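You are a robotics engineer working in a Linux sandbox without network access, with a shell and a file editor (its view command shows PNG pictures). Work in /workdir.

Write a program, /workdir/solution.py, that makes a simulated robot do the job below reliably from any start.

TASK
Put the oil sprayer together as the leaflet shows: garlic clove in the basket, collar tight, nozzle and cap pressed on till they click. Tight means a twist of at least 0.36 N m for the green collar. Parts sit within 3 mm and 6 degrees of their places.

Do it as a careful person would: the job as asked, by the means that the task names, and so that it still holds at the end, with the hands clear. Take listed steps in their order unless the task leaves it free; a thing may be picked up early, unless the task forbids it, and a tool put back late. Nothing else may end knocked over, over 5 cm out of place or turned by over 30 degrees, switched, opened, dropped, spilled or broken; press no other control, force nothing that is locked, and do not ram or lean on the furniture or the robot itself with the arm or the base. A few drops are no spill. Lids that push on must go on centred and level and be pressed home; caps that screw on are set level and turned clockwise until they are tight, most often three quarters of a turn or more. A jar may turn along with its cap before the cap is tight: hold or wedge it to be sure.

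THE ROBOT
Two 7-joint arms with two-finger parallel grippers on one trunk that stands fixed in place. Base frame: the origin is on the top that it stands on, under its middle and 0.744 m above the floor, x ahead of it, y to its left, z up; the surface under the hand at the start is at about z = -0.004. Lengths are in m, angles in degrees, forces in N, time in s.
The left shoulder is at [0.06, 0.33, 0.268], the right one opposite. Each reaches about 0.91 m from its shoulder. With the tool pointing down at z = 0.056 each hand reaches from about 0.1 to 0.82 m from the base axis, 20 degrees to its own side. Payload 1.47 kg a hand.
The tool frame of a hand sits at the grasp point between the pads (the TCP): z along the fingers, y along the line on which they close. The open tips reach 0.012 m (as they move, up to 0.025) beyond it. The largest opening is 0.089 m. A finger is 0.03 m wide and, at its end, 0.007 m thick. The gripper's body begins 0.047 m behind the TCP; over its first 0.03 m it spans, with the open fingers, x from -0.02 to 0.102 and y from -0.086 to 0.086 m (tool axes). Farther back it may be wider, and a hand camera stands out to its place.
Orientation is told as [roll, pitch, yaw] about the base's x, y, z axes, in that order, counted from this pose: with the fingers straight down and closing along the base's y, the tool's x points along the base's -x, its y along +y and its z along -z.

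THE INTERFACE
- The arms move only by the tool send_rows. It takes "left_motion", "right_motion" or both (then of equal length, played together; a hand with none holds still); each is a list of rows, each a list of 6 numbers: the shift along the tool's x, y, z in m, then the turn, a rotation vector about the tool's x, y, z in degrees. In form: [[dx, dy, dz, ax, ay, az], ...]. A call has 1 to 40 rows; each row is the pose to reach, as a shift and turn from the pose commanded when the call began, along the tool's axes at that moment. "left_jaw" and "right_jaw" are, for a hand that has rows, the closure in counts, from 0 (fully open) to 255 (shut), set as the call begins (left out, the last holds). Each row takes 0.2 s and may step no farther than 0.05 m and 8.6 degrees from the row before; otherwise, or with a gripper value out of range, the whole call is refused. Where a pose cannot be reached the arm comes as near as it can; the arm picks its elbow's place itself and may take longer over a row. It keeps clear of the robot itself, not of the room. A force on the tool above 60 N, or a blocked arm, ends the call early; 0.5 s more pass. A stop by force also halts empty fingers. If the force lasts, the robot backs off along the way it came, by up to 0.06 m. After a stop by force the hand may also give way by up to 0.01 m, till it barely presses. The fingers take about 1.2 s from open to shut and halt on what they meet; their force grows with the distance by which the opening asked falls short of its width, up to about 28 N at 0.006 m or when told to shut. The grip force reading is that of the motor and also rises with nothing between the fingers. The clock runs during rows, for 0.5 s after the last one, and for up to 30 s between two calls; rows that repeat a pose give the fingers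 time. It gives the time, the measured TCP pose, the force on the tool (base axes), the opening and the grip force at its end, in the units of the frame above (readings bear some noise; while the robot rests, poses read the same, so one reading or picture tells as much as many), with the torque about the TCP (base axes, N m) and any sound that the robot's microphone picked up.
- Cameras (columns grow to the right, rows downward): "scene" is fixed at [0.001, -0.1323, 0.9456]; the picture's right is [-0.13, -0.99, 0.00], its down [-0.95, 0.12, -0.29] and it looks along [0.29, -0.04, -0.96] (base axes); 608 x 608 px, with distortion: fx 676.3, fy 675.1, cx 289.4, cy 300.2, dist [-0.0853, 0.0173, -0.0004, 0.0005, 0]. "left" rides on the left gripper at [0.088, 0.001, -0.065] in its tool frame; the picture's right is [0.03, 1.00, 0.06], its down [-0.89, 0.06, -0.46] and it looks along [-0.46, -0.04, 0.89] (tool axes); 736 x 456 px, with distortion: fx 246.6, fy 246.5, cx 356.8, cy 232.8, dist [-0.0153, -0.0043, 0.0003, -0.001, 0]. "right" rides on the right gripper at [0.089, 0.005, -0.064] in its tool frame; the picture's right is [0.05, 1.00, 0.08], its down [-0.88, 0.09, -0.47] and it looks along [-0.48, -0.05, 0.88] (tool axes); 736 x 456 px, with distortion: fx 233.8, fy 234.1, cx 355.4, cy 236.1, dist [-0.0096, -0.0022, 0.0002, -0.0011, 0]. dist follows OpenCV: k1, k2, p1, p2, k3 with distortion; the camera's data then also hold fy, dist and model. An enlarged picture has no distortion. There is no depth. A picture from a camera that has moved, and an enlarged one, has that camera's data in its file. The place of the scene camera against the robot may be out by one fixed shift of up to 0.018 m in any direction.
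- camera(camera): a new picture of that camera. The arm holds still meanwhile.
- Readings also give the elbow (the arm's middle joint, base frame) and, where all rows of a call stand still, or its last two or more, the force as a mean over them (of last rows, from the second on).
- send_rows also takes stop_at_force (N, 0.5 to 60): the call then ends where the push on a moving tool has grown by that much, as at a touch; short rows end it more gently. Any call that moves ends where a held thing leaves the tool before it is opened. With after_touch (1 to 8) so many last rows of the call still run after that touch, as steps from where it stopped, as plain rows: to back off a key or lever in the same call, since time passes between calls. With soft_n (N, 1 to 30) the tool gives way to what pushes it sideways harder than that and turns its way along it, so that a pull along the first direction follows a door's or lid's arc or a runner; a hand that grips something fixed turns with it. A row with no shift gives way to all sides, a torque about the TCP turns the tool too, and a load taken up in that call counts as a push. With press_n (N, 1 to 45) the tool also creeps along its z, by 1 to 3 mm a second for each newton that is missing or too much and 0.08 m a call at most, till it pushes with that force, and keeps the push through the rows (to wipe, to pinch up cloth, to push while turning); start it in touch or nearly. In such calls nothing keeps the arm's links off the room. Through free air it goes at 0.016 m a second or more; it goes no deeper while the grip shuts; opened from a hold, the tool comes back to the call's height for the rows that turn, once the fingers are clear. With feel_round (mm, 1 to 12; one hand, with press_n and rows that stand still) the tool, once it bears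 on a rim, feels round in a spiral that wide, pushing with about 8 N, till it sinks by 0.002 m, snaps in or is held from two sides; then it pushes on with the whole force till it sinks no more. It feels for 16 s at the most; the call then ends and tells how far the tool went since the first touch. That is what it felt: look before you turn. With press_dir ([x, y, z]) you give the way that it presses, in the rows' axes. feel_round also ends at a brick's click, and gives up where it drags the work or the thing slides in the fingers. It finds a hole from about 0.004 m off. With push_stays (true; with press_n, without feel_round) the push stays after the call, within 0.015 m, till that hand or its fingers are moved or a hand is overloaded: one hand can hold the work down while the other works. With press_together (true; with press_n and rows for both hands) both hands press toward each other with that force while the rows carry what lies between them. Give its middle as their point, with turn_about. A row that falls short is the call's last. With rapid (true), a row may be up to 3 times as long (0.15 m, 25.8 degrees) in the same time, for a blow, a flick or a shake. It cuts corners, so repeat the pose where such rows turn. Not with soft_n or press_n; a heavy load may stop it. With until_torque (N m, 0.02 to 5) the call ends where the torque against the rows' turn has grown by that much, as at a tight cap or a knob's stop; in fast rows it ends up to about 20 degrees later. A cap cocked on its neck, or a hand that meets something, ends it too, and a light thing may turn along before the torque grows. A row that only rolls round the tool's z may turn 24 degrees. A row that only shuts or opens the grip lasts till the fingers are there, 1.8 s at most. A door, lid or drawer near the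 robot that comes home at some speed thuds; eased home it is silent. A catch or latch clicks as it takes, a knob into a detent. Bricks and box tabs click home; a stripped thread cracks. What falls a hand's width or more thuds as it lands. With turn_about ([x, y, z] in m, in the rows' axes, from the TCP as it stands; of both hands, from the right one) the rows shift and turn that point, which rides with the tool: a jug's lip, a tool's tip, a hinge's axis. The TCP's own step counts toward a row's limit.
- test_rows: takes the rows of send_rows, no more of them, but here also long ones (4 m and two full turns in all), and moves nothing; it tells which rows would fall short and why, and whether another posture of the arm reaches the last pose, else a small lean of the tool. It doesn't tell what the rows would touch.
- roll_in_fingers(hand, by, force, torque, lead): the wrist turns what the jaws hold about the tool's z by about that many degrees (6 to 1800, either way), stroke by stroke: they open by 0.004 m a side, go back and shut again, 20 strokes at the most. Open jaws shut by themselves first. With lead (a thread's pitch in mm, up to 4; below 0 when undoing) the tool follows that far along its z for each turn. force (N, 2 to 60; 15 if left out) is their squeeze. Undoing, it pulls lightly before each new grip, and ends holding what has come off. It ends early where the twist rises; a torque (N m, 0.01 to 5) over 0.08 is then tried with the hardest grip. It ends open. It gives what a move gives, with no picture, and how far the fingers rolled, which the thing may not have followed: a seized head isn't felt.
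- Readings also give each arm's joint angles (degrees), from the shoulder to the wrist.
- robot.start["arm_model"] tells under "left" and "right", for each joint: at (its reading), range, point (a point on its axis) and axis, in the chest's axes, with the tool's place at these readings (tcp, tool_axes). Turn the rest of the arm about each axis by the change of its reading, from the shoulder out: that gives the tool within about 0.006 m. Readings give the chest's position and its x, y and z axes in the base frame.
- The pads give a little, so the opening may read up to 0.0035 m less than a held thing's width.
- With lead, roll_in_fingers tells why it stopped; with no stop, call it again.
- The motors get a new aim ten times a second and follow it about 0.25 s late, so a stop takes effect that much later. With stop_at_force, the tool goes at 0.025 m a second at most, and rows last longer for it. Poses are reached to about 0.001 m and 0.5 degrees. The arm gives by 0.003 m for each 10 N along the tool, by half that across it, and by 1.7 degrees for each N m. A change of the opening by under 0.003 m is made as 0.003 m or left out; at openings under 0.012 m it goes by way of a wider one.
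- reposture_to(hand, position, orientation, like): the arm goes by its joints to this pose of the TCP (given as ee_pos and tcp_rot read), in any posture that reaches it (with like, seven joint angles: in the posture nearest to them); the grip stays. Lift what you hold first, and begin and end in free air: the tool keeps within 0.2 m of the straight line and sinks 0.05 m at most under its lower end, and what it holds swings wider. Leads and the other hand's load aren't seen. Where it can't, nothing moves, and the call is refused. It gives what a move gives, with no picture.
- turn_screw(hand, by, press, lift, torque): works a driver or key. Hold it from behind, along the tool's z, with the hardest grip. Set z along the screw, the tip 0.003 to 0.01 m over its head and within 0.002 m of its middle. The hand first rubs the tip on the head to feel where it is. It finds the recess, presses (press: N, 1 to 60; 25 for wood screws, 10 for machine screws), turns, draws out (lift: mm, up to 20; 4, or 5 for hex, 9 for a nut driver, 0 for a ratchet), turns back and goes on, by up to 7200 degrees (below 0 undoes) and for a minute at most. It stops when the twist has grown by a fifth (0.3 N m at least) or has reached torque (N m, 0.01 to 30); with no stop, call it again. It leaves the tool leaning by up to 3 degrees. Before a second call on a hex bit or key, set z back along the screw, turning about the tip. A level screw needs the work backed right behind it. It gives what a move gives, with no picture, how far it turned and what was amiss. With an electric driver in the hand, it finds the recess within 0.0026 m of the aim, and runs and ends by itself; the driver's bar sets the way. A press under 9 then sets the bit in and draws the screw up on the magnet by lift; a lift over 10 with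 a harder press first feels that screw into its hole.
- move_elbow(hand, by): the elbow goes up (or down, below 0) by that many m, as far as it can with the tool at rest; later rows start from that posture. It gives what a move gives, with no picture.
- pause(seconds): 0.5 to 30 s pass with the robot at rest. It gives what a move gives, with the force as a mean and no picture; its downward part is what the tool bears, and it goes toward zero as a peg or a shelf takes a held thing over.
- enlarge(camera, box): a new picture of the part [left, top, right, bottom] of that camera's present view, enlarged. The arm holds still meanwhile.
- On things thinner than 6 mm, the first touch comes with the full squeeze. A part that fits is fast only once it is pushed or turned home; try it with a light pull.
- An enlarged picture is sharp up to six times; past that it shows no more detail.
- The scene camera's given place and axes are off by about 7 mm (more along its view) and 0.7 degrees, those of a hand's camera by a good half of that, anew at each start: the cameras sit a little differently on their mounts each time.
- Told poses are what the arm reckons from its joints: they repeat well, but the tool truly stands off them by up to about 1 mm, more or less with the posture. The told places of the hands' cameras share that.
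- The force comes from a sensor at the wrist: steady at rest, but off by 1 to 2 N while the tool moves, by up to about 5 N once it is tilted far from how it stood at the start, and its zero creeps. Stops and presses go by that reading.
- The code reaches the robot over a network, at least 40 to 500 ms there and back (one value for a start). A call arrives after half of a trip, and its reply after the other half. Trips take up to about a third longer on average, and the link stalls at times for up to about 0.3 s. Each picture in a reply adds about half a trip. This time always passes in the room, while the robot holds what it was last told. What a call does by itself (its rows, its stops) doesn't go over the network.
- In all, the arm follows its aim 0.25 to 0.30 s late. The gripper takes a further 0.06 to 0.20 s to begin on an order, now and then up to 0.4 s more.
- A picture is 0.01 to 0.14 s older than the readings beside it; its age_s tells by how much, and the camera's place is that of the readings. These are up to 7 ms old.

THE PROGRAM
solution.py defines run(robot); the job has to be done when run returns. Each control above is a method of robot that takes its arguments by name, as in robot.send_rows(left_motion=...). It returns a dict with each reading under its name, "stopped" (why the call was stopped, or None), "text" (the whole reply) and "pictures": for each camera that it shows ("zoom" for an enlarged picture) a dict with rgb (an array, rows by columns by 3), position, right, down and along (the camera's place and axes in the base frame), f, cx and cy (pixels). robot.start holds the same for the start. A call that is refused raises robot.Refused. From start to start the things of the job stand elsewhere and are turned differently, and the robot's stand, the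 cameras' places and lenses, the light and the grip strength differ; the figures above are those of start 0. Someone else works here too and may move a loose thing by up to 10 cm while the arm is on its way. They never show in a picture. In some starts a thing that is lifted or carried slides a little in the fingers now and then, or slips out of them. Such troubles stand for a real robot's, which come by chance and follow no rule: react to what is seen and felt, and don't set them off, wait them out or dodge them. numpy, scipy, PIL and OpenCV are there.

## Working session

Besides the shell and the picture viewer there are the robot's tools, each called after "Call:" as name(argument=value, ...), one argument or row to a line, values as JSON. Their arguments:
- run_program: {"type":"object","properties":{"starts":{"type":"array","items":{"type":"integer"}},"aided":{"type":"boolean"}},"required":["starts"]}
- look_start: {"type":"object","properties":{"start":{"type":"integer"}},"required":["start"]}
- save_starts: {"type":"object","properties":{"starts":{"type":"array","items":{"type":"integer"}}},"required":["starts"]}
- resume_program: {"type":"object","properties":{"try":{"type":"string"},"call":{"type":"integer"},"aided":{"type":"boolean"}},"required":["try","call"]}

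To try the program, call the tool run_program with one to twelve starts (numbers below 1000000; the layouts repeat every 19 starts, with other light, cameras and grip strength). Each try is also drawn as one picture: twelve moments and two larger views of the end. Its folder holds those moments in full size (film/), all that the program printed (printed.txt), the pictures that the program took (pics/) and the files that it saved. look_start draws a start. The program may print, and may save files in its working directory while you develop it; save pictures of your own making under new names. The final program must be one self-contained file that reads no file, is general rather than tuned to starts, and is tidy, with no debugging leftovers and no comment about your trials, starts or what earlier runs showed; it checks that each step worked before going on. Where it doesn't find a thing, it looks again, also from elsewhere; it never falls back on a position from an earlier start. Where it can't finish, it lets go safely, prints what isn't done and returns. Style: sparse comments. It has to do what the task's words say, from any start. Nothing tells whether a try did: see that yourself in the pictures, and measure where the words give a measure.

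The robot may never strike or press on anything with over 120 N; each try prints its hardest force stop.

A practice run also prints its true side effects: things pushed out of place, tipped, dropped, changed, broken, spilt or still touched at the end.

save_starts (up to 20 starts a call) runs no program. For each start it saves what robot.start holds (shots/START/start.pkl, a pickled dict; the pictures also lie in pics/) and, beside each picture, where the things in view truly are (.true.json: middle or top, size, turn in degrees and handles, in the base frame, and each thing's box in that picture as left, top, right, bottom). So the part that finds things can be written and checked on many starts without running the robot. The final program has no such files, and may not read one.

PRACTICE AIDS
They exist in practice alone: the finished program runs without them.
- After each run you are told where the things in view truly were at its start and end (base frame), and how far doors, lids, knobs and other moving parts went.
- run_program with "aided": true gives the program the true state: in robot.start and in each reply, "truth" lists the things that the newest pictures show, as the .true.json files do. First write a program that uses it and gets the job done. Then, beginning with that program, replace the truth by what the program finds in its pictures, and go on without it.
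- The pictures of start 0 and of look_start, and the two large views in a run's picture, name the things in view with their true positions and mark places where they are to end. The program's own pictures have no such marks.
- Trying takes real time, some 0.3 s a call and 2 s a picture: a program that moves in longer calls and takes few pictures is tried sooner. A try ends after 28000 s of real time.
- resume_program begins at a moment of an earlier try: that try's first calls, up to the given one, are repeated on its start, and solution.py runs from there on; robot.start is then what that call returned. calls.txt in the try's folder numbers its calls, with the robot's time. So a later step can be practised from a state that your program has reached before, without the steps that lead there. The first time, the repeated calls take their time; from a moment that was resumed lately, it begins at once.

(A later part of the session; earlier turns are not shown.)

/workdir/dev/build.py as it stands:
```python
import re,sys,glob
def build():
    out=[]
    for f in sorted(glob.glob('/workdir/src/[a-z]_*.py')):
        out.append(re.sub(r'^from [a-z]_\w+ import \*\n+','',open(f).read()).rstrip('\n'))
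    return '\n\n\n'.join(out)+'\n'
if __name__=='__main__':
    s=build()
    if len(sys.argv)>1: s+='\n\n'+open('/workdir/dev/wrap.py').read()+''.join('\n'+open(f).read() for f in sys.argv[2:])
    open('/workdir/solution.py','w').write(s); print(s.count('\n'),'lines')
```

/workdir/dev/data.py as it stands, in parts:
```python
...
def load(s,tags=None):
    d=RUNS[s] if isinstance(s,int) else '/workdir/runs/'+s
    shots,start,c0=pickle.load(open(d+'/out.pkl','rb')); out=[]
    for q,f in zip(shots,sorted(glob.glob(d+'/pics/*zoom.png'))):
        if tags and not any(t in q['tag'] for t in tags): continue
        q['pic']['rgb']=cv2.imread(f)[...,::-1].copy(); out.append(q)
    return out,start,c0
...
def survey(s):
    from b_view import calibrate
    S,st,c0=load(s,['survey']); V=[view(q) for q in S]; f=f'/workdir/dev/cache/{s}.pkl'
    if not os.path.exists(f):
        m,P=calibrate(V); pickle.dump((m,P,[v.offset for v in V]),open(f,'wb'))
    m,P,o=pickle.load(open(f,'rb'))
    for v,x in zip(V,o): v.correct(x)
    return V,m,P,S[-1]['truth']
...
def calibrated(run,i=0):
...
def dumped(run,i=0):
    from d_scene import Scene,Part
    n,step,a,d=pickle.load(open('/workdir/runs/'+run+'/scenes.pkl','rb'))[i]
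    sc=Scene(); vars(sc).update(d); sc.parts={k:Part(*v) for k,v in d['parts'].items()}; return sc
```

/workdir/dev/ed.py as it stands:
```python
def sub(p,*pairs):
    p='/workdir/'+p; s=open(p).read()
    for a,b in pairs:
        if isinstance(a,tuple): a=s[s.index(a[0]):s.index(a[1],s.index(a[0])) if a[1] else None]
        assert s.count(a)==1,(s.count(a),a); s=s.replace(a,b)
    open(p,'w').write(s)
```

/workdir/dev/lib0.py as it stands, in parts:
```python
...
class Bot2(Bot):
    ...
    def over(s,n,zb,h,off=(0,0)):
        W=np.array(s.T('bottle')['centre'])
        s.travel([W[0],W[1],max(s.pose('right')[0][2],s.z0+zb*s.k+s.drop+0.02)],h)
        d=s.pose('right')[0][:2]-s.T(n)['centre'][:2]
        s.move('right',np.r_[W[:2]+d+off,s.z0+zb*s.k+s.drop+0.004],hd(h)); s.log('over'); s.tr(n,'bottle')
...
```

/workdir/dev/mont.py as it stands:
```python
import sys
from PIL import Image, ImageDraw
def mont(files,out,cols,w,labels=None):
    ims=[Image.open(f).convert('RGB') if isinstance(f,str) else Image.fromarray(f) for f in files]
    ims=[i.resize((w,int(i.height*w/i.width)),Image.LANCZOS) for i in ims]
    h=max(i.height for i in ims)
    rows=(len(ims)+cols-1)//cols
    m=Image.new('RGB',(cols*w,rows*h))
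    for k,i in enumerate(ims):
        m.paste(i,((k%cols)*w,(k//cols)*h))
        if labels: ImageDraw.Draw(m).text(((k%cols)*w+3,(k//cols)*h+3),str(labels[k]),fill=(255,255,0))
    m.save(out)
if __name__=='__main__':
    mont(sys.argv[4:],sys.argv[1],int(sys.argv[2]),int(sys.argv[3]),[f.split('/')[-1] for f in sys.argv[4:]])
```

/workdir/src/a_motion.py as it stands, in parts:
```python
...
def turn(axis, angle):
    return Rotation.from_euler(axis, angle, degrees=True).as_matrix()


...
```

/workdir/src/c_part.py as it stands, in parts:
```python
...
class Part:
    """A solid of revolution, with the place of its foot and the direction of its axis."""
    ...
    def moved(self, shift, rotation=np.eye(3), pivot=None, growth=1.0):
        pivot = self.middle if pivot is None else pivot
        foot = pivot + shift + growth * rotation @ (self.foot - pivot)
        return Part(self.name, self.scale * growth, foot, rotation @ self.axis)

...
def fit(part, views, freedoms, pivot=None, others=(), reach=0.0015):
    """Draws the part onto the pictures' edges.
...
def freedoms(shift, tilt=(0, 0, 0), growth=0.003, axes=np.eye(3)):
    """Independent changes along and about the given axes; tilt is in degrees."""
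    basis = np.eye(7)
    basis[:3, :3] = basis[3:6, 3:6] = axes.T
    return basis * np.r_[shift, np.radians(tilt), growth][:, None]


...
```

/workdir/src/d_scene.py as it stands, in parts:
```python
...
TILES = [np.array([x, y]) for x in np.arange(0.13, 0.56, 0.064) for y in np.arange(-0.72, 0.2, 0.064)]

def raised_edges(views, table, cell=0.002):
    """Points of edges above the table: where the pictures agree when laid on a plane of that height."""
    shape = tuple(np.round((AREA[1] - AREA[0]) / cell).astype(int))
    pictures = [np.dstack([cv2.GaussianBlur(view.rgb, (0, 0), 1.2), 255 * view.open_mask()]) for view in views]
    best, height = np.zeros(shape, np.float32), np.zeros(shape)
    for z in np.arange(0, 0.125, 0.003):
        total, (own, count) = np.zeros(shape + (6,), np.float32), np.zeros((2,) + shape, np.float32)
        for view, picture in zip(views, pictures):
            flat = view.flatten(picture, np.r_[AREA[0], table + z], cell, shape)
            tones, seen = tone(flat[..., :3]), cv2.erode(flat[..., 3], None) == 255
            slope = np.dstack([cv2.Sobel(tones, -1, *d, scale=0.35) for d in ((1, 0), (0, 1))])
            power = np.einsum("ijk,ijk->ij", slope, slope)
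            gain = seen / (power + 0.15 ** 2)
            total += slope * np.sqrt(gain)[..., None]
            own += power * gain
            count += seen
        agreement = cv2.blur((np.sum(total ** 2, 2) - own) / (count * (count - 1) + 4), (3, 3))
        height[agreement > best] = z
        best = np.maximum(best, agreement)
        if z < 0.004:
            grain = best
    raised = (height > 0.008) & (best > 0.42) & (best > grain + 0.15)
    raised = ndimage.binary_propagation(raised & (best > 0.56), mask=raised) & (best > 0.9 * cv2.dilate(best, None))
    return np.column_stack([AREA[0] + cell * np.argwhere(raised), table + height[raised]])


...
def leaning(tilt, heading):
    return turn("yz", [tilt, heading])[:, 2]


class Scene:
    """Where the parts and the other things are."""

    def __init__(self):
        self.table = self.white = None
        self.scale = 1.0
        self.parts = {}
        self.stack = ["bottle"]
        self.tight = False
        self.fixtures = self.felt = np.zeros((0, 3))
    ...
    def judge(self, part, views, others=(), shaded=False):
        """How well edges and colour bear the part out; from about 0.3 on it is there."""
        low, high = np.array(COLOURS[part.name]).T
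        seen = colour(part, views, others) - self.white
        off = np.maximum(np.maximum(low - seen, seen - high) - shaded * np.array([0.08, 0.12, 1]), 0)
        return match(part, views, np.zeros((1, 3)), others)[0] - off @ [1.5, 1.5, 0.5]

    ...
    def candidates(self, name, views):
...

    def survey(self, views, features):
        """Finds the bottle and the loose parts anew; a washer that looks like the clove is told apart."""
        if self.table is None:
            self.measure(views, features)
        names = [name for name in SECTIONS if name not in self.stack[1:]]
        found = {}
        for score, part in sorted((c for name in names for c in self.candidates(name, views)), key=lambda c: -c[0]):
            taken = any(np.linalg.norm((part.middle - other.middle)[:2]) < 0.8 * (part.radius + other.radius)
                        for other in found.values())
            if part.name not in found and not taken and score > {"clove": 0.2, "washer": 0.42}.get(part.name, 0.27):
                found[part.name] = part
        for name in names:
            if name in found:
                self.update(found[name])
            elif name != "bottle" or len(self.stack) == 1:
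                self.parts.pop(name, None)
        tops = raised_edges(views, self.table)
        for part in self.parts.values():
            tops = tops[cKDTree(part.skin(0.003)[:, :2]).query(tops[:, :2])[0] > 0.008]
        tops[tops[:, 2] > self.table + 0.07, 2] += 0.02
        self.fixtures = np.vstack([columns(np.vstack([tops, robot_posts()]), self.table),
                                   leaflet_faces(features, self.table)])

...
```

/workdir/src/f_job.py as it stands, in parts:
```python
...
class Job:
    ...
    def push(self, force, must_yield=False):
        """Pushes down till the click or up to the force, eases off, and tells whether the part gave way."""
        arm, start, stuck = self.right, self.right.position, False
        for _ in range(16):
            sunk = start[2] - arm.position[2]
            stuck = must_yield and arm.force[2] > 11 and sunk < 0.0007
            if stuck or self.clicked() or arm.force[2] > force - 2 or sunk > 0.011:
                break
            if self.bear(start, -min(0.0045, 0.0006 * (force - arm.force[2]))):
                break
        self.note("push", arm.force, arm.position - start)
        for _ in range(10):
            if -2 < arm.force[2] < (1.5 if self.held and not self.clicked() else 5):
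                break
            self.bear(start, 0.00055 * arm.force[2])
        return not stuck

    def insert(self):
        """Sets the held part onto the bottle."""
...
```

Call:
resume_program(
  try="025_start11",
  call=189,
  aided=true,
)

```text
start 11: the program ran to its end; ended at 453 s after 73 calls; force stops 0; side effects: none; picture: runs/026_start11/film.png
truly, at the start (base frame, m): garlic oil bottle middle [0.267, -0.328, 0.053], turned 148.0 degrees; infuser basket middle [0.264, -0.175, 0.048], turned -137.0 degrees; peeled garlic clove middle [0.422, -0.298, 0.003], turned 91.0 degrees; blue seal middle [0.403, -0.388, 0.001], turned -140.0 degrees; white pump middle [0.373, -0.311, 0.03], turned 25.0 degrees; green collar middle [0.397, -0.527, 0.012], turned 87.0 degrees; green nozzle middle [0.301, -0.067, 0.004], turned -169.0 degrees; steel cap middle [0.286, -0.415, 0.015], turned -102.0 degrees; threaded spindle middle [0.392, -0.045, 0.049], turned 82.0 degrees; pasta press leaflet middle [0.581, 0.147, 0.135], turned -90.0 degrees; spindle holder middle [0.392, -0.045, 0.01], turned -98.0 degrees; red hand grip middle [0.39, 0.058, 0.003], turned -75.0 degrees; black thumb nut middle [0.332, 0.006, 0.004], turned 134.0 degrees; bronze press head middle [0.303, 0.065, 0.01], turned 102.0 degrees; bronze washer middle [0.27, -0.003, -0.001], turned -91.0 degrees; pump holder middle [0.353, -0.19, 0.007], turned -96.0 degrees
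truly, at the end (base frame, m): garlic oil bottle middle [0.268, -0.326, 0.053], turned 147.0 degrees; infuser basket middle [0.268, -0.327, 0.061], turned -137.0 degrees; peeled garlic clove middle [0.263, -0.328, 0.021], turned 117.0 degrees; blue seal middle [0.268, -0.326, 0.112], turned -102.0 degrees; white pump middle [0.268, -0.326, 0.113], turned 23.0 degrees; green collar middle [0.268, -0.326, 0.115], turned -148.0 degrees; green nozzle middle [0.268, -0.326, 0.146], turned -158.0 degrees; steel cap middle [0.268, -0.326, 0.143], turned -105.0 degrees; threaded spindle middle [0.392, -0.045, 0.049], turned 82.0 degrees; bronze press head middle [0.303, 0.065, 0.01], turned 102.0 degrees; black thumb nut middle [0.332, 0.006, 0.004], turned 134.0 degrees; red hand grip middle [0.39, 0.058, 0.003], turned -75.0 degrees; pasta press stand middle [0.35, 0.201, 0.039], turned -76.0 degrees; bronze washer middle [0.27, -0.003, -0.001], turned -91.0 degrees; spindle holder middle [0.392, -0.045, 0.01], turned -98.0 degrees; pump holder middle [0.353, -0.19, 0.007], turned -96.0 degrees
```

```bash
cd /workdir && cat > dev/lg.sh <<'E'
#!/bin/bash
# lg.sh run from to
awk -v a=$2 -v b=$3 '{n=($1=="#")?$2:$1} n+0>=a && n+0<=b' /workdir/runs/$1/log.txt | grep -vE "^[0-9]+ \([0-9.]+\) (enla|test)" | sed -E "s/ T\[[^]]*\]//; ${5:-s/ q\[[^]]*\]//}; s/ \([0-9.]+\) send [0-9.]+//" | cut -c1-${4:-200}
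E
dev/lg.sh 026_start11 201 265
```

```text
201 r [247.6 -349.6 201.2] [-0.1 0.1 -130.1] F[-1.2 -0.1 0.0] g15.2   nozzle 247 -350 180 y-165.0 t0
# 202 confirm pump k0.963 tilt 0.0 (0) err[1.0 0.4 0.9] 0.4926
# 203 held nozzle k0.955 tilt 1.6 (0) err[0.3 -0.1 -0.1] 0.4826 moved[0.1 0.1 -0.6]
204 r [267.8 -325.6 183.5] [-0.1 0.1 -130.0] F[-1.1 -0.1 -0.2] g15.2   nozzle 267 -326 163 y-165.0 t0
205 r [268.3 -325.8 175.9] [-0.1 0.1 -130.0] F[-1.9 0.4 1.6] g15.2 row 4: touch  nozzle 268 -326 155 y-165.0 t1
# 205 lowered nozzle k0.955 tilt 1.6 (1) err[-0.1 0.0 -0.4] 0.00811 (0, 0)
206 r [268.0 -325.6 174.5] [0.1 0.3 -130.1] F[-2.3 -0.6 7.0] g15.2   nozzle 268 -326 154 y-165.0 t1
207 r [268.1 -325.9 173.9] [0.3 0.6 -130.1] F[-3.0 1.6 14.5] g15.2   nozzle 268 -326 153 y-165.0 t1
208 r [267.9 -325.6 172.0] [0.5 0.7 -130.1] F[-0.8 1.9 16.8] g15.2   nozzle 268 -326 152 y-164.0 t2
209 r [268.3 -325.6 169.9] [0.6 0.9 -130.1] F[-3.0 1.7 21.8] g15.2   nozzle 268 -326 151 y-162.0 t3
210 r [267.6 -325.5 166.1] [0.9 1.0 -130.2] F[1.0 0.3 21.1] g15.2   nozzle 268 -326 151 y-159.0 t2
211 r [267.4 -325.8 161.3] [0.9 1.1 -130.2] F[0.6 0.2 21.8] g14.8   nozzle 267 -326 151 y-158.0 t2
# 211 push [ 1.7  0.3 22. ] [-0.0009  0.     -0.0146]
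212 r [266.1 -325.3 161.7] [0.2 0.3 -130.1] F[0.1 -0.6 2.8] g14.8   nozzle 266 -326 151 y-158.0 t3
213 r [267.4 -325.6 162.0] [0.1 0.2 -130.0] F[-0.4 -0.6 0.5] g14.8   nozzle 267 -326 152 y-158.0 t3
214 r [267.4 -325.6 161.9] [0.1 0.2 -130.0] F[-1.1 -0.4 0.3] g16.8   nozzle 268 -326 152 y-158.0 t1
215 r [267.4 -325.6 161.9] [0.1 0.2 -130.0] F[-1.0 -0.1 0.0] g26.8   nozzle 268 -326 152 y-158.0 t1
216 r [267.0 -325.9 212.0] [0.1 0.2 -130.0] F[-1.2 -0.2 -0.1] g26.8   nozzle 268 -326 152 y-158.0 t1
# 217 inspect nozzle k0.963 tilt 0.6 (1) err[-3.6 0.1 -4.9] 0.4866 moved[-3.2 -0.4 0.5]
218 r [267.5 -325.5 229.9] [0.1 0.2 -130.1] F[-1.0 -0.1 -0.2] g26.8   nozzle 268 -326 152 y-158.0 t1
219 r [265.9 -328.9 229.7] [0.0 0.1 -130.0] F[-1.1 0.0 0.1] g0.0   nozzle 268 -326 152 y-158.0 t1
220 r [265.3 -328.4 193.5] [0.0 0.1 -130.0] F[-1.1 0.0 0.1] g0.0   nozzle 268 -326 152 y-158.0 t1
221 r [265.4 -328.3 184.4] [0.0 0.1 -130.0] F[-1.1 -0.2 0.5] g0.0 row 6: touch  nozzle 267 -326 152 y-158.0 t0
222 r [265.6 -328.8 184.4] [0.1 0.4 -130.0] F[-2.1 1.4 7.6] g0.0   nozzle 268 -327 152 y-158.0 t1
223 r [265.5 -328.5 184.2] [0.4 0.6 -130.0] F[-2.6 -0.6 16.5] g0.0   nozzle 268 -326 152 y-158.0 t1
224 r [265.4 -328.9 183.6] [0.6 0.9 -130.1] F[-2.8 0.5 22.6] g0.0   nozzle 268 -327 152 y-158.0 t2
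225 r [265.8 -328.3 182.9] [0.8 0.9 -130.1] F[-4.1 -1.1 28.8] g0.0   nozzle 268 -326 151 y-158.0 t1
226 r [264.6 -328.5 178.3] [1.0 1.3 -130.1] F[-0.6 1.1 27.7] g0.0  {'heard': 'snap'} nozzle 267 -326 146 y-158.0 t2
# 226 push [ 0.5  1.1 27.6] [-0.0008 -0.0002 -0.0061]
227 r [263.6 -328.3 179.1] [0.2 0.3 -130.1] F[0.1 0.0 3.4] g0.0   nozzle 266 -326 146 y-158.0 t2
228 r [262.7 -328.1 196.9] [0.0 0.1 -130.0] F[-1.0 0.0 0.1] g0.0   nozzle 267 -326 146 y-158.0 t2
229 r [263.3 -327.9 217.0] [0.0 0.1 -130.0] F[-1.1 0.1 0.0] g50.0   nozzle 267 -326 146 y-158.0 t2
# 230 inspect nozzle k0.962 tilt 1.3 (2) err[-0.2 -0.5 -0.9] 0.4589 moved[-0.6 -0.2 -1.5]
# 230 STEP install cap
231 r [262.8 -328.2 229.8] [0.0 0.1 -130.0] F[-1.0 -0.1 -0.1] g50.0   cap 286 -415 15 y-102.0 t0
232 r [285.6 -415.3 230.2] [-0.2 -0.2 -119.9] F[-0.9 0.0 0.0] g52.8   cap 286 -415 15 y-102.0 t0
# 233 grip 0.01267 [286.1 -415.4 32.5] h60 p0 s0
# 234 confirm cap k0.955 tilt 0.0 (0) err[0.2 0.0 -1.2] 0.5303
235 r [286.7 -414.7 75.2] [0.1 0.0 -119.8] F[-1.1 -0.1 0.1] g52.8   cap 286 -415 15 y-102.0 t0
# 236 confirm cap k0.964 tilt 0.0 (0) err[-0.8 0.2 -1.0] 0.6144
237 r [286.4 -415.0 32.6] [0.1 0.0 -120.3] F[-0.9 0.0 0.0] g52.8   cap 286 -415 15 y-102.0 t0
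238 r [286.3 -415.0 32.6] [0.1 0.0 -120.3] F[-0.8 -0.2 0.4] g40.4   cap 286 -416 15 y-102.0 t0
# 238 carry 0.025 [267.6 -325.9 165.2] h60 p0 s0
239 r [285.9 -415.6 215.5] [0.1 0.0 -120.3] F[-1.1 -0.1 -0.4] g40.4   cap 286 -416 198 y-102.0 t0
240 r [268.3 -325.8 215.3] [0.1 0.0 -120.3] F[-1.0 -0.3 -0.4] g40.0   cap 268 -326 198 y-105.0 t0
241 r [252.3 -351.6 215.3] [0.1 -0.1 -120.3] F[-1.1 0.0 -0.1] g40.0   cap 252 -352 197 y-105.0 t0
# 242 confirm collar k0.962 tilt 0.6 (0) err[-0.7 0.4 -0.4] 0.5594
# 243 held cap k0.964 tilt 0.0 (0) err[-0.5 -0.1 -0.3] 0.6501 moved[-0.1 0.0 -0.0]
244 r [267.5 -325.7 197.0] [0.1 0.0 -120.3] F[-1.2 -0.2 -0.2] g40.0   cap 267 -326 179 y-105.0 t0
245 r [268.1 -326.2 162.1] [0.1 0.0 -120.3] F[-1.6 0.0 0.7] g40.0 row 8: touch  cap 268 -326 144 y-105.0 t0
# 245 lowered cap k0.964 tilt 0.1 (0) err[-1.1 -0.2 -0.5] 0.0009836 (0, 0)
246 r [268.1 -326.2 162.0] [0.1 0.0 -120.3] F[-1.2 -0.2 0.2] g42.4   cap 268 -326 144 y-105.0 t0
247 r [268.1 -326.2 162.1] [0.1 0.0 -120.3] F[-1.2 -0.4 0.2] g52.0   cap 268 -326 144 y-105.0 t0
248 r [267.6 -326.2 212.0] [0.1 0.0 -120.3] F[-1.0 -0.1 -0.1] g52.4   cap 268 -326 144 y-105.0 t0
# 249 inspect cap k0.963 tilt 0.1 (0) err[-0.6 -0.2 -0.6] 0.5531 moved[0.1 -0.5 0.9]
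250 r [268.4 -325.4 230.0] [0.1 0.0 -120.3] F[-1.0 -0.2 -0.3] g52.4   cap 268 -326 144 y-105.0 t0
251 r [267.7 -327.2 229.7] [0.0 -0.1 -120.3] F[-0.9 -0.1 -0.1] g0.0   cap 268 -326 144 y-105.0 t0
252 r [267.8 -326.6 200.8] [-0.1 -0.2 -120.3] F[-1.1 0.0 0.1] g0.0   cap 268 -326 144 y-105.0 t0
253 r [268.2 -326.9 187.4] [0.0 -0.1 -120.3] F[-1.0 0.1 0.6] g0.0 row 7: touch  cap 268 -326 144 y-105.0 t0
254 r [268.2 -326.8 187.1] [0.2 0.0 -120.3] F[-2.1 -0.2 7.0] g0.0   cap 268 -326 144 y-105.0 t0
255 r [268.4 -326.6 186.9] [0.5 0.1 -120.3] F[-3.2 -1.1 16.0] g0.0   cap 268 -326 144 y-105.0 t0
256 r [268.2 -326.9 186.3] [0.7 0.3 -120.4] F[-3.0 -0.3 22.8] g0.0   cap 268 -326 144 y-105.0 t1
257 r [267.6 -327.1 185.5] [0.8 0.5 -120.4] F[-3.5 1.2 29.7] g0.0  {'heard': 'snap'} cap 268 -327 143 y-105.0 t0
# 257 push [-2.4  1.2 29.6] [-0.0006 -0.0002 -0.0019]
258 r [266.1 -326.3 186.2] [-0.1 0.1 -120.4] F[-2.0 0.1 2.2] g0.0   cap 268 -326 143 y-105.0 t0
259 r [266.6 -326.6 205.2] [-0.1 0.0 -120.3] F[-0.9 -0.1 -0.1] g0.0   cap 268 -326 143 y-105.0 t0
260 r [266.3 -326.8 224.9] [-0.1 0.0 -120.3] F[-1.0 -0.4 -0.2] g49.6   cap 268 -326 143 y-105.0 t0
# 261 inspect cap k0.962 tilt 0.2 (0) err[-0.7 0.0 -0.8] 0.5427 moved[0.0 -0.2 -0.2]
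262 r [266.6 -326.0 300.7] [-0.1 0.0 -120.3] F[-1.1 -0.3 -0.2] g49.6   cap 268 -326 143 y-105.0 t0
# 262 END bas[0.0 -1.0 0.5] t0 clo[-5.0 -2.0 -3.5] t147 sea[0.0 0.0 -0.1] t0 pum[0.0 0.0 -0.1] t0 col[0.0 0.0 -0.3] t0 noz[0.0 0.0 -0.4] t2 cap[0.0 0.0 -0.5] t0 ['snap'] 453.2
```

```bash
cd /workdir && sed -i 's/sunk > 0.011:/sunk > 0.0085:/' src/f_job.py && python dev/build.py dev dev/x_drop.py
```

```text
1622 lines
```

Call:
run_program(
  starts=[51,52,54,55,56,57,59,61],
  aided=true,
)

```text
start 51: the program ran to its end; ended at 260 s after 131 calls; force stops 0; side effects: spray nozzle was dropped, not set down; picture: runs/027_start51/film.png
truly, at the start (base frame, m): garlic oil bottle middle [0.21, -0.275, 0.052], turned 2.0 degrees; infuser basket middle [0.372, -0.152, 0.047], turned 156.0 degrees; peeled garlic clove middle [0.303, -0.41, -0.001], turned 133.0 degrees; blue seal middle [0.213, -0.133, -0.003], turned -64.0 degrees; white pump middle [0.232, -0.371, 0.028], turned 8.0 degrees; green collar middle [0.351, -0.333, 0.008], turned -100.0 degrees; green nozzle middle [0.209, -0.438, 0.0], turned 78.0 degrees; steel cap middle [0.295, -0.487, 0.012], turned -55.0 degrees; pasta press leaflet middle [0.523, 0.125, 0.119], turned -92.0 degrees; threaded spindle middle [0.365, -0.04, 0.049], turned 78.0 degrees; spindle holder middle [0.365, -0.04, 0.007], turned -102.0 degrees; red hand grip middle [0.338, 0.054, -0.001], turned -114.0 degrees; black thumb nut middle [0.26, -0.008, 0.0], turned 80.0 degrees; bronze press head middle [0.226, 0.053, 0.006], turned 88.0 degrees; pump holder middle [0.293, -0.191, 0.003], turned -92.0 degrees; bronze washer middle [0.223, -0.05, -0.006], turned -97.0 degrees
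truly, at the end (base frame, m):

start 52: the program ran to its end; ended at 270 s after 138 calls; force stops 0; side effects: spray seal was dropped, not set down; picture: runs/027_start52/film.png
truly, at the start (base frame, m): garlic oil bottle middle [0.245, -0.177, 0.057], turned -150.0 degrees; infuser basket middle [0.388, -0.252, 0.052], turned -16.0 degrees; peeled garlic clove middle [0.356, -0.473, 0.004], turned 178.0 degrees; blue seal middle [0.385, -0.315, 0.003], turned -56.0 degrees; white pump middle [0.234, -0.073, 0.033], turned -39.0 degrees; green collar middle [0.286, -0.352, 0.013], turned -94.0 degrees; green nozzle middle [0.226, -0.367, 0.006], turned -156.0 degrees; steel cap middle [0.202, -0.444, 0.017], turned -106.0 degrees; threaded spindle middle [0.373, 0.003, 0.052], turned 103.0 degrees; oil sprayer leaflet middle [0.526, -0.3, 0.129], turned -96.0 degrees; gas ring leaflet middle [0.47, -0.773, 0.129], turned -91.0 degrees; black thumb nut middle [0.297, -0.017, 0.006], turned 108.0 degrees; spindle holder middle [0.373, 0.003, 0.012], turned -77.0 degrees; pump holder middle [0.336, -0.144, 0.008], turned -97.0 degrees; bronze washer middle [0.245, 0.013, -0.001], turned -95.0 degrees; bronze press head middle [0.287, 0.084, 0.011], turned 92.0 degrees
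truly, at the end (base frame, m): garlic oil bottle middle [0.245, -0.177, 0.057], turned -150.0 degrees; infuser basket middle [0.41, -0.247, 0.052], turned -18.0 degrees; peeled garlic clove middle [0.357, -0.469, 0.004], turned -178.0 degrees; blue seal middle [0.392, -0.313, 0.003], turned -100.0 degrees; white pump middle [0.234, -0.073, 0.033], turned -39.0 degrees; green collar middle [0.388, -0.441, 0.013], turned -154.0 degrees; green nozzle middle [0.226, -0.367, 0.006], turned -156.0 degrees; steel cap middle [0.417, -0.544, 0.019], turned 128.0 degrees; gas ring leaflet middle [0.47, -0.773, 0.13], turned -91.0 degrees; white piston middle [0.286, 0.449, 0.012], turned -150.0 degrees; fettuccine die middle [0.319, 0.345, 0.005], turned -96.0 degrees; oil sprayer leaflet middle [0.526, -0.3, 0.13], turned -96.0 degrees; pasta press stand middle [0.326, 0.223, 0.039], turned -91.0 degrees

start 54: the program ran to its end; ended at 259 s after 129 calls; force stops 0; side effects: spray pump was dropped, not set down; picture: runs/027_start54/film.png
truly, at the start (base frame, m): garlic oil bottle middle [0.271, -0.215, 0.059], turned -105.0 degrees; infuser basket middle [0.263, -0.125, 0.054], turned 88.0 degrees; peeled garlic clove middle [0.453, -0.258, 0.006], turned -60.0 degrees; blue seal middle [0.323, -0.328, 0.005], turned -111.0 degrees; white pump middle [0.434, -0.143, 0.035], turned 71.0 degrees; green collar middle [0.303, -0.419, 0.015], turned -102.0 degrees; green nozzle middle [0.332, -0.487, 0.008], turned -164.0 degrees; steel cap middle [0.383, -0.463, 0.019], turned 88.0 degrees; threaded spindle middle [0.398, -0.048, 0.059], turned 89.0 degrees; pasta press leaflet middle [0.566, 0.128, 0.132], turned -94.0 degrees; spindle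 holder middle [0.398, -0.048, 0.015], turned -91.0 degrees; red hand grip middle [0.401, 0.045, 0.006], turned -106.0 degrees; black thumb nut middle [0.33, -0.014, 0.008], turned 92.0 degrees; pump holder middle [0.363, -0.176, 0.028], turned -66.0 degrees; bronze press head middle [0.292, 0.044, 0.014], turned 89.0 degrees; oil sprayer leaflet middle [0.577, -0.315, 0.132], turned -92.0 degrees
truly, at the end (base frame, m): garlic oil bottle middle [0.271, -0.215, 0.059], turned -105.0 degrees; infuser basket middle [0.263, -0.125, 0.054], turned 88.0 degrees; peeled garlic clove middle [0.453, -0.258, 0.006], turned -60.0 degrees; blue seal middle [0.417, -0.383, 0.005], turned 40.0 degrees; white pump middle [0.434, -0.129, 0.017], turned 60.0 degrees; green collar middle [0.298, -0.413, 0.015], turned -109.0 degrees; green nozzle middle [0.317, -0.558, 0.007], turned -58.0 degrees; steel cap middle [0.177, -0.432, 0.021], turned 152.0 degrees; white piston middle [0.324, 0.429, 0.015], turned -126.0 degrees; fettuccine die middle [0.306, 0.334, 0.008], turned -133.0 degrees; oil sprayer leaflet middle [0.578, -0.315, 0.132], turned -92.0 degrees; gas ring leaflet middle [0.572, -0.766, 0.132], turned -91.0 degrees; pasta press stand middle [0.332, 0.173, 0.037], turned -91.0 degrees; pump holder middle [0.363, -0.176, 0.028], turned -66.0 degrees

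start 55: the program ran to its end; ended at 323 s after 137 calls; force stops 0; side effects: none; picture: runs/027_start55/film.png
truly, at the start (base frame, m): garlic oil bottle middle [0.281, -0.15, 0.057], turned 48.0 degrees; infuser basket middle [0.255, -0.35, 0.051], turned 94.0 degrees; peeled garlic clove middle [0.383, -0.366, 0.005], turned 13.0 degrees; blue seal middle [0.444, -0.136, 0.003], turned 179.0 degrees; white pump middle [0.452, -0.343, 0.033], turned 32.0 degrees; green collar middle [0.359, -0.46, 0.014], turned -172.0 degrees; green nozzle middle [0.269, -0.273, 0.006], turned 59.0 degrees; steel cap middle [0.309, -0.415, 0.017], turned -115.0 degrees; threaded spindle middle [0.412, -0.018, 0.053], turned 68.0 degrees; spindle holder middle [0.412, -0.018, 0.013], turned -112.0 degrees; pasta press leaflet middle [0.575, 0.166, 0.131], turned -88.0 degrees; red hand grip middle [0.404, 0.081, 0.005], turned -117.0 degrees; black thumb nut middle [0.341, 0.004, 0.006], turned 60.0 degrees; gas ring leaflet middle [0.603, -0.723, 0.131], turned -88.0 degrees; pump holder middle [0.367, -0.176, 0.009], turned -91.0 degrees; bronze washer middle [0.291, -0.051, 0.0], turned -43.0 degrees
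truly, at the end (base frame, m): garlic oil bottle middle [0.281, -0.15, 0.057], turned 48.0 degrees; infuser basket middle [0.28, -0.354, 0.051], turned 96.0 degrees; peeled garlic clove middle [0.383, -0.366, 0.005], turned 13.0 degrees; blue seal middle [0.447, -0.138, 0.003], turned 133.0 degrees; white pump middle [0.452, -0.343, 0.033], turned 32.0 degrees; green collar middle [0.359, -0.46, 0.014], turned -172.0 degrees; green nozzle middle [0.259, -0.213, 0.006], turned 55.0 degrees; steel cap middle [0.329, -0.407, 0.019], turned -104.0 degrees; fettuccine die middle [0.315, 0.36, 0.005], turned -128.0 degrees; white piston middle [0.222, 0.405, 0.013], turned -64.0 degrees; gas ring leaflet middle [0.603, -0.723, 0.131], turned -88.0 degrees; pasta press stand middle [0.37, 0.199, 0.038], turned -89.0 degrees; oil sprayer leaflet middle [0.597, -0.272, 0.131], turned -88.0 degrees; pasta press leaflet middle [0.575, 0.166, 0.131], turned -88.0 degrees

start 56: the program ran to its end; ended at 324 s after 132 calls; force stops 0; side effects: none; picture: runs/027_start56/film.png
truly, at the start (base frame, m): garlic oil bottle middle [0.404, -0.522, 0.057], turned -87.0 degrees; infuser basket middle [0.452, -0.314, 0.052], turned -39.0 degrees; peeled garlic clove middle [0.499, -0.41, 0.005], turned 120.0 degrees; blue seal middle [0.463, -0.151, 0.004], turned 73.0 degrees; white pump middle [0.475, -0.223, 0.034], turned 97.0 degrees; green collar middle [0.27, -0.485, 0.014], turned 130.0 degrees; green nozzle middle [0.317, -0.429, 0.007], turned 77.0 degrees; steel cap middle [0.271, -0.346, 0.018], turned -90.0 degrees; threaded spindle middle [0.43, -0.053, 0.053], turned 109.0 degrees; spindle holder middle [0.43, -0.053, 0.013], turned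 -71.0 degrees; black thumb nut middle [0.324, -0.013, 0.007], turned 73.0 degrees; red hand grip middle [0.401, 0.057, 0.006], turned -62.0 degrees; bronze press head middle [0.287, 0.04, 0.012], turned 96.0 degrees; pasta press leaflet middle [0.569, 0.158, 0.123], turned -84.0 degrees; bronze washer middle [0.287, -0.058, 0.001], turned -74.0 degrees; pump holder middle [0.378, -0.18, 0.009], turned -71.0 degrees
truly, at the end (base frame, m): garlic oil bottle middle [0.404, -0.522, 0.057], turned -87.0 degrees; infuser basket middle [0.451, -0.32, 0.052], turned -35.0 degrees; peeled garlic clove middle [0.499, -0.41, 0.005], turned 120.0 degrees; blue seal middle [0.404, -0.104, 0.01], turned -47.0 degrees; white pump middle [0.503, -0.23, 0.016], turned 26.0 degrees; green collar middle [0.352, -0.575, 0.014], turned -48.0 degrees; green nozzle middle [0.317, -0.429, 0.007], turned 77.0 degrees; steel cap middle [0.161, -0.343, 0.019], turned -111.0 degrees; white piston middle [0.234, 0.396, 0.013], turned -44.0 degrees; fettuccine die middle [0.282, 0.335, 0.006], turned -43.0 degrees; pasta press stand middle [0.333, 0.162, 0.042], turned -46.0 degrees; oil sprayer leaflet middle [0.619, -0.289, 0.123], turned -84.0 degrees; gas ring leaflet middle [0.648, -0.742, 0.123], turned -75.0 degrees

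start 57: the program ran to its end; ended at 312 s after 140 calls; force stops 0; side effects: spray collar was dropped, not set down; picture: runs/027_start57/film.png
truly, at the start (base frame, m): garlic oil bottle middle [0.246, -0.009, 0.055], turned 112.0 degrees; infuser basket middle [0.225, -0.135, 0.049], turned 9.0 degrees; peeled garlic clove middle [0.364, -0.38, 0.003], turned -146.0 degrees; blue seal middle [0.25, -0.31, 0.001], turned -92.0 degrees; white pump middle [0.308, -0.199, 0.031], turned -4.0 degrees; green collar middle [0.332, -0.261, 0.012], turned 171.0 degrees; green nozzle middle [0.44, 0.006, 0.004], turned 148.0 degrees; steel cap middle [0.2, -0.405, 0.015], turned -159.0 degrees; threaded spindle middle [0.403, 0.063, 0.054], turned 116.0 degrees; spindle holder middle [0.403, 0.063, 0.011], turned -64.0 degrees; pasta press leaflet middle [0.569, 0.204, 0.12], turned -89.0 degrees; pump holder middle [0.372, -0.103, 0.007], turned -113.0 degrees; black thumb nut middle [0.326, 0.05, 0.005], turned 100.0 degrees; oil sprayer leaflet middle [0.54, -0.242, 0.12], turned -95.0 degrees; red hand grip middle [0.378, 0.15, 0.003], turned -95.0 degrees; bronze press head middle [0.269, 0.141, 0.01], turned 96.0 degrees
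truly, at the end (base frame, m): garlic oil bottle middle [0.262, 0.03, 0.055], turned 117.0 degrees; infuser basket middle [0.225, -0.135, 0.049], turned 9.0 degrees; peeled garlic clove middle [0.364, -0.38, 0.003], turned -146.0 degrees; blue seal middle [0.25, -0.31, 0.001], turned -92.0 degrees; white pump middle [0.299, -0.161, 0.013], turned 53.0 degrees; green collar middle [0.351, -0.194, 0.012], turned 179.0 degrees; green nozzle middle [0.405, -0.018, 0.004], turned -20.0 degrees; steel cap middle [0.088, -0.45, 0.017], turned -68.0 degrees; gas ring leaflet middle [0.48, -0.672, 0.12], turned -96.0 degrees; fettuccine die middle [0.288, 0.433, 0.003], turned -101.0 degrees; pasta press stand middle [0.337, 0.285, 0.037], turned -95.0 degrees; white piston middle [0.32, 0.551, 0.011], turned -72.0 degrees; oil sprayer leaflet middle [0.54, -0.242, 0.12], turned -95.0 degrees; pasta press leaflet middle [0.569, 0.204, 0.12], turned -89.0 degrees

start 59: the program ran to its end; ended at 303 s after 138 calls; force stops 0; side effects: none; picture: runs/027_start59/film.png
truly, at the start (base frame, m): garlic oil bottle middle [0.274, -0.29, 0.054], turned -97.0 degrees; infuser basket middle [0.425, -0.178, 0.049], turned 86.0 degrees; peeled garlic clove middle [0.336, -0.257, 0.004], turned 153.0 degrees; blue seal middle [0.289, -0.107, 0.002], turned -108.0 degrees; white pump middle [0.427, -0.4, 0.031], turned 11.0 degrees; green collar middle [0.428, -0.307, 0.013], turned 107.0 degrees; green nozzle middle [0.287, -0.176, 0.005], turned -38.0 degrees; steel cap middle [0.31, -0.344, 0.016], turned -18.0 degrees; threaded spindle middle [0.382, -0.022, 0.057], turned 110.0 degrees; spindle holder middle [0.382, -0.022, 0.013], turned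 -70.0 degrees; pasta press leaflet middle [0.567, 0.179, 0.121], turned -87.0 degrees; oil sprayer leaflet middle [0.577, -0.236, 0.121], turned -83.0 degrees; red hand grip middle [0.386, 0.097, 0.004], turned -128.0 degrees; black thumb nut middle [0.316, -0.044, 0.006], turned 69.0 degrees; pump holder middle [0.366, -0.155, 0.008], turned -87.0 degrees; gas ring leaflet middle [0.608, -0.71, 0.121], turned -87.0 degrees
truly, at the end (base frame, m): garlic oil bottle middle [0.274, -0.29, 0.054], turned -97.0 degrees; infuser basket middle [0.415, -0.171, 0.049], turned 86.0 degrees; peeled garlic clove middle [0.336, -0.257, 0.004], turned 153.0 degrees; blue seal middle [0.147, 0.01, 0.002], turned -113.0 degrees; white pump middle [0.442, -0.429, 0.014], turned 18.0 degrees; green collar middle [0.452, -0.189, 0.022], turned 152.0 degrees; green nozzle middle [0.287, -0.176, 0.005], turned -38.0 degrees; steel cap middle [0.349, -0.467, 0.016], turned 46.0 degrees; white piston middle [0.283, 0.432, 0.013], turned -107.0 degrees; fettuccine die middle [0.224, 0.328, 0.005], turned -86.0 degrees; pasta press stand middle [0.309, 0.212, 0.036], turned -87.0 degrees; gas ring leaflet middle [0.608, -0.71, 0.121], turned -87.0 degrees; pasta press leaflet middle [0.567, 0.179, 0.121], turned -87.0 degrees; oil sprayer leaflet middle [0.577, -0.236, 0.121], turned -83.0 degrees

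start 61: the program ran to its end; ended at 299 s after 134 calls; force stops 0; side effects: none; picture: runs/027_start61/film.png
truly, at the start (base frame, m): garlic oil bottle middle [0.213, -0.194, 0.06], turned 109.0 degrees; infuser basket middle [0.409, -0.057, 0.054], turned 155.0 degrees; peeled garlic clove middle [0.27, -0.069, 0.007], turned 5.0 degrees; blue seal middle [0.317, -0.396, 0.005], turned -129.0 degrees; white pump middle [0.397, -0.185, 0.036], turned 45.0 degrees; green collar middle [0.188, -0.261, 0.016], turned 32.0 degrees; green nozzle middle [0.319, -0.317, 0.008], turned -168.0 degrees; steel cap middle [0.334, -0.245, 0.02], turned 94.0 degrees; oil sprayer leaflet middle [0.55, -0.194, 0.136], turned -95.0 degrees; pump holder middle [0.345, -0.052, 0.011], turned -95.0 degrees; threaded spindle middle [0.396, 0.109, 0.058], turned 98.0 degrees; spindle holder middle [0.396, 0.109, 0.015], turned -82.0 degrees; black thumb nut middle [0.327, 0.091, 0.009], turned 102.0 degrees; gas ring leaflet middle [0.497, -0.639, 0.136], turned -92.0 degrees; bronze washer middle [0.274, 0.085, 0.002], turned -111.0 degrees; bronze press head middle [0.315, 0.181, 0.014], turned 59.0 degrees
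truly, at the end (base frame, m): garlic oil bottle middle [0.213, -0.194, 0.06], turned 109.0 degrees; infuser basket middle [0.425, -0.045, 0.054], turned 154.0 degrees; peeled garlic clove middle [0.27, -0.069, 0.007], turned 5.0 degrees; blue seal middle [0.376, -0.367, 0.005], turned -59.0 degrees; white pump middle [0.397, -0.185, 0.036], turned 45.0 degrees; green collar middle [0.186, -0.261, 0.016], turned 32.0 degrees; green nozzle middle [0.351, -0.233, 0.008], turned -56.0 degrees; steel cap middle [0.237, -0.273, 0.021], turned 103.0 degrees; gas ring leaflet middle [0.497, -0.639, 0.136], turned -92.0 degrees; pasta press stand middle [0.335, 0.32, 0.04], turned -95.0 degrees; fettuccine die middle [0.262, 0.436, 0.008], turned -124.0 degrees; white piston middle [0.314, 0.548, 0.013], turned -63.0 degrees; pasta press leaflet middle [0.586, 0.254, 0.136], turned -95.0 degrees; bronze press head middle [0.315, 0.181, 0.014], turned 59.0 degrees; red hand grip middle [0.409, 0.199, 0.006], turned -118.0 degrees; threaded spindle middle [0.396, 0.109, 0.058], turned 98.0 degrees
```

```bash
cd /workdir && for d in runs/027_*; do echo "== $d"; grep -E "LIES| x |TROUBLE|Trace|Error" $d/notes.txt | cut -d' ' -f3- | cut -c1-130 | paste -sd';'; done; grep -B3 " x " runs/027_start5[17]/notes.txt -h | cut -c1-150
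```

```text
== runs/027_start51
LIES bottle [0.21, -0.275, 0.052] 0 [-0.008, 0.113];LIES seal [0.213, -0.133, -0.003] 0 [-0.008, 0.003];LIES collar [0.361, -0.454, 0.01] 177 [-0.009, 0.028];LIES nozzle [0.234, -0.476, 0.0] 90 [-0.01, 0.009]
== runs/027_start52
LIES basket [0.41, -0.247, 0.052] 0 [-0.003, 0.106];LIES seal [0.392, -0.313, 0.003] 0 [-0.003, 0.008];LIES collar [0.388, -0.441, 0.013] 180 [-0.003, 0.03];LIES cap [0.417, -0.544, 0.019] 90 [-0.004, 0.041]
== runs/027_start54
LIES seal [0.417, -0.383, 0.005] 0 [-0.001, 0.01];LIES pump [0.434, -0.129, 0.017] 73 [-0.017, 0.051];LIES nozzle [0.317, -0.558, 0.007] 90 [-0.004, 0.018];LIES cap [0.177, -0.432, 0.021] 90 [-0.006, 0.047]
== runs/027_start55
x the part slipped out of the fingers;LIES basket [0.28, -0.354, 0.051] 0 [-0.002, 0.105];LIES seal [0.447, -0.138, 0.003] 0 [-0.002, 0.009];LIES nozzle [0.259, -0.213, 0.006] 90 [-0.006, 0.017];LIES cap [0.329, -0.407, 0.019] 90 [-0.009, 0.046]
== runs/027_start56
LIES seal [0.404, -0.104, 0.01] 149 [-0.003, 0.024];LIES pump [0.503, -0.23, 0.016] 73 [-0.018, 0.049];LIES collar [0.352, -0.575, 0.014] 180 [-0.002, 0.03];LIES cap [0.161, -0.343, 0.019] 90 [-0.006, 0.044]
== runs/027_start57
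LIES bottle [0.262, 0.03, 0.055] 0 [-0.004, 0.114];LIES pump [0.299, -0.161, 0.013] 73 [-0.022, 0.048];LIES collar [0.351, -0.194, 0.012] 180 [-0.004, 0.028];LIES nozzle [0.405, -0.018, 0.004] 90 [-0.006, 0.013];LIES cap [0.088, -0.45, 0.017] 90 [-0.007, 0.04]
== runs/027_start59
LIES seal [0.147, 0.01, 0.002] 180 [-0.003, 0.008];LIES pump [0.442, -0.429, 0.014] 73 [-0.016, 0.044];LIES collar [0.452, -0.189, 0.022] 90 [-0.012, 0.056];LIES cap [0.349, -0.467, 0.016] 180 [-0.003, 0.035]
== runs/027_start61
LIES basket [0.425, -0.045, 0.054] 0 [0.0, 0.109];LIES seal [0.376, -0.367, 0.005] 180 [0.0, 0.011];LIES nozzle [0.351, -0.233, 0.008] 90 [-0.002, 0.017];LIES cap [0.237, -0.273, 0.021] 90 [-0.007, 0.049]
```

```bash
cd /workdir && cat > /tmp/e.py <<'E'
import sys; sys.path.insert(0,'/workdir/dev')
from ed import sub
sub('src/d_scene.py',
('''

def raised_edges(''','''# Tilts at which the parts come to rest when they fall over.
FALLEN = {"bottle": [90], "basket": [88], "seal": [180], "pump": [73, 120], "collar": [90, 180],
          "nozzle": [90, 180], "cap": [90, 180]}


def raised_edges('''),
('''class Scene:
''','''def directions(tilts, step):
    return [leaning(tilt, heading) for tilt in tilts
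            for heading in np.arange(0, 359, 360 / max(1, round(360 / step * np.sin(np.radians(tilt)))))]


class Scene:
'''),
('''    def survey(self, views, features):''','''    def fallen(self, name, views):
        """Where the part may lie if it has fallen over."""
        step = 10 if Part(name).height > 0.1 else 15 if name == "pump" else 30
        peaks = []
        for _, part in self.peaks(name, views, TILES, directions([0] + FALLEN[name], step), cell=0.004):
            if len(peaks) < 12 and all(np.linalg.norm(part.middle - other.middle) > 0.02 for other in peaks):
                peaks.append(part)
        return [self.any_pose(part, views) for part in sorted(peaks, key=lambda part: -self.judge(part, views))[:4]]

    def any_pose(self, part, views):
        """The score and the pose of the part near its supposed place, however it lies or leans there."""
        name, spot, found = part.name, [part.middle], []
        for tilt in [0] + FALLEN[name]:
            for _, start in self.peaks(name, views, spot, directions([tilt], 10))[:1]:
                for pose in (start, start.moved(0, turn("z", 180))):
                    pose = fit(pose, views, freedoms([0.002, 0.002, 0.001], [1, 1, 10]), pose.middle, reach=0.002)
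                    found.append((self.judge(pose, views), pose))
        for _, pose in self.peaks(name, views, spot, directions(range(10, 180, 16), 16), (0, 0.008), 0.004)[:2]:
            pose = fit(pose, views, freedoms([0.003] * 3, [8] * 3), pose.middle, reach=0.003)
            found.append((self.judge(pose, views) - 0.03, pose))
        return max(found, key=lambda pair: pair[0], default=(0, part))

    def survey(self, views, features):'''))
E
python /tmp/e.py; cat > /tmp/f1.py <<'E'
import sys,time; sys.path.insert(0,'/workdir/dev')
from data import *
from d_scene import *
cv2.setNumThreads(1)
R=[('025_start39',1),('025_start45',1),('025_start11',1),('025_start41',3),('025_start44',3),('025_start46',1),('018_start11',1)]+[(os.path.basename(d),1) for d in sorted(glob.glob('/workdir/runs/027_*'))]
for r,i in R[int(sys.argv[1])::2]:
    V,m,P,T=calibrated(r,i); sc=dumped(r)
    if '027' in r: T=pickle.load(open('/workdir/runs/'+r+'/out.pkl','rb'))[0][-1]['truth']
    for n in FALLEN:
        t=T[n]
        if t['tilt']<5: continue
        t0=time.time(); f=lambda C:' '.join('%.2f(d%.0f t%.0f)'%(s,1000*np.linalg.norm(p.middle-t['centre']),p.tilt) for s,p in sorted(C,key=lambda c:-c[0]))
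        print(r,n,t['tilt'],'up',f(sorted(sc.candidates(n,V),key=lambda c:-c[0])[:1]),'| fallen',f(sc.fallen(n,V)),'%.0fs'%(time.time()-t0),flush=True)
E
(OMP_NUM_THREADS=1 python /tmp/f1.py 0 > /tmp/f0.txt 2>&1 & OMP_NUM_THREADS=1 python /tmp/f1.py 1 > /tmp/f1.txt 2>&1; wait); cat /tmp/f0.txt /tmp/f1.txt
```

```text
025_start39 basket 88 up 0.06(d492 t0) | fallen 0.43(d1 t88) 0.43(d1 t88) 0.20(d445 t91) 0.20(d164 t89) 36s
025_start39 seal 42 up -0.46(d166 t0) | fallen 0.45(d3 t42) -0.20(d399 t59) -0.39(d162 t32) -0.42(d433 t179) 15s
025_start11 nozzle 90 up 0.19(d6 t0) | fallen 0.21(d71 t6) 0.13(d158 t12) 0.11(d169 t0) 0.09(d222 t7) 19s
025_start44 nozzle 90 up 0.29(d1 t0) | fallen 0.39(d0 t90) 0.15(d328 t1) -0.05(d249 t114) -0.11(d197 t90) 20s
018_start11 nozzle 180 up 0.36(d2 t0) | fallen 0.41(d1 t180) 0.41(d1 t180) 0.12(d206 t12) 0.12(d203 t0) 20s
027_start52 collar 180 up 0.31(d3 t0) | fallen 0.55(d1 t179) 0.04(d82 t102) -0.05(d104 t86) -0.17(d442 t89) 28s
027_start52 cap 90 up 0.35(d504 t0) | fallen 0.36(d2 t89) 0.35(d504 t1) 0.28(d151 t42) 0.24(d632 t1) 20s
027_start55 nozzle 90 up 0.24(d2 t0) | fallen 0.34(d1 t90) 0.22(d108 t10) 0.18(d231 t13) 0.09(d197 t90) 21s
027_start55 cap 90 up 0.28(d138 t0) | fallen 0.41(d1 t90) 0.29(d138 t2) 0.21(d193 t88) 0.19(d227 t90) 24s
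027_start57 pump 73 up 0.16(d233 t0) | fallen 0.43(d1 t72) 0.23(d242 t170) 0.13(d308 t73) 0.11(d243 t74) 41s
027_start57 collar 180 up 0.33(d4 t0) | fallen 0.55(d2 t180) 0.09(d15 t178) 0.06(d183 t89) -0.26(d257 t93) 30s
027_start57 nozzle 90 up 0.34(d2 t0) | fallen 0.47(d2 t90) 0.30(d364 t0) 0.21(d184 t1) -0.02(d103 t18) 19s
027_start57 cap 90 up 0.14(d368 t0) | fallen 0.30(d398 t24) 0.23(d486 t88) 0.22(d712 t90) 0.20(d600 t87) 20s
027_start61 seal 180 up 0.55(d5 t0) | fallen 0.61(d1 t179) -0.32(d81 t179) -0.34(d105 t105) -0.56(d221 t10) 16s
027_start61 nozzle 90 up 0.27(d3 t0) | fallen 0.47(d2 t90) 0.09(d325 t0) 0.03(d184 t0) -0.07(d213 t90) 19s
027_start61 cap 90 up 0.26(d5 t0) | fallen 0.48(d1 t90) 0.35(d184 t3) 0.24(d234 t26) 0.19(d79 t1) 24s
025_start45 basket 88 up 0.05(d420 t0) | fallen 0.41(d1 t88) 0.22(d317 t91) 0.20(d353 t89) 0.19(d335 t87) 37s
025_start41 nozzle 90 up 0.30(d1 t0) | fallen 0.42(d1 t90) 0.12(d296 t18) -0.00(d143 t76) -0.15(d329 t90) 21s
025_start46 bottle 8 up 0.25(d4 t0) | fallen 0.53(d1 t7) 0.16(d214 t90) 0.15(d183 t87) 0.15(d183 t87) 37s
027_start51 collar 177 up 0.29(d11 t0) | fallen 0.46(d11 t180) -0.00(d80 t90) -0.17(d355 t178) -0.40(d264 t86) 29s
027_start51 nozzle 90 up 0.29(d1 t0) | fallen 0.43(d1 t91) 0.14(d127 t91) 0.11(d96 t90) 0.05(d467 t15) 18s
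027_start54 pump 73 up 0.12(d396 t0) | fallen 0.43(d1 t74) 0.19(d297 t170) 0.11(d456 t118) 0.10(d367 t74) 39s
027_start54 nozzle 90 up 0.28(d1 t0) | fallen 0.48(d1 t90) 0.37(d147 t5) 0.21(d330 t0) 0.20(d429 t90) 18s
027_start54 cap 90 up 0.14(d489 t0) | fallen 0.45(d1 t90) 0.29(d329 t27) 0.29(d329 t27) 0.25(d449 t88) 21s
027_start56 seal 149 up 0.31(d5 t0) | fallen 0.48(d3 t150) -0.22(d353 t57) -0.33(d474 t0) -0.82(d123 t0) 15s
027_start56 pump 73 up -0.34(d375 t0) | fallen 0.43(d1 t74) 0.43(d1 t74) 0.16(d385 t69) 0.14(d357 t120) 38s
027_start56 collar 180 up 0.28(d4 t0) | fallen 0.50(d1 t180) -0.14(d435 t4) -0.17(d380 t90) -0.19(d305 t89) 30s
027_start56 cap 90 up 0.15(d299 t0) | fallen 0.43(d1 t91) 0.19(d286 t56) 0.18(d544 t90) 0.18(d471 t91) 21s
027_start59 seal 180 up 0.58(d5 t0) | fallen 0.60(d1 t179) -0.14(d323 t108) -0.27(d497 t122) -0.38(d608 t93) 14s
027_start59 pump 73 up 0.23(d101 t0) | fallen 0.42(d1 t73) 0.24(d100 t1) 0.18(d123 t170) 0.14(d131 t121) 38s
027_start59 collar 90 up -0.14(d298 t0) | fallen 0.35(d1 t90) 0.13(d165 t94) -0.12(d302 t90) -0.27(d146 t90) 28s
027_start59 cap 180 up 0.49(d1 t0) | fallen 0.50(d1 t180) 0.30(d218 t23) 0.25(d352 t89) 0.20(d306 t89) 21s
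```

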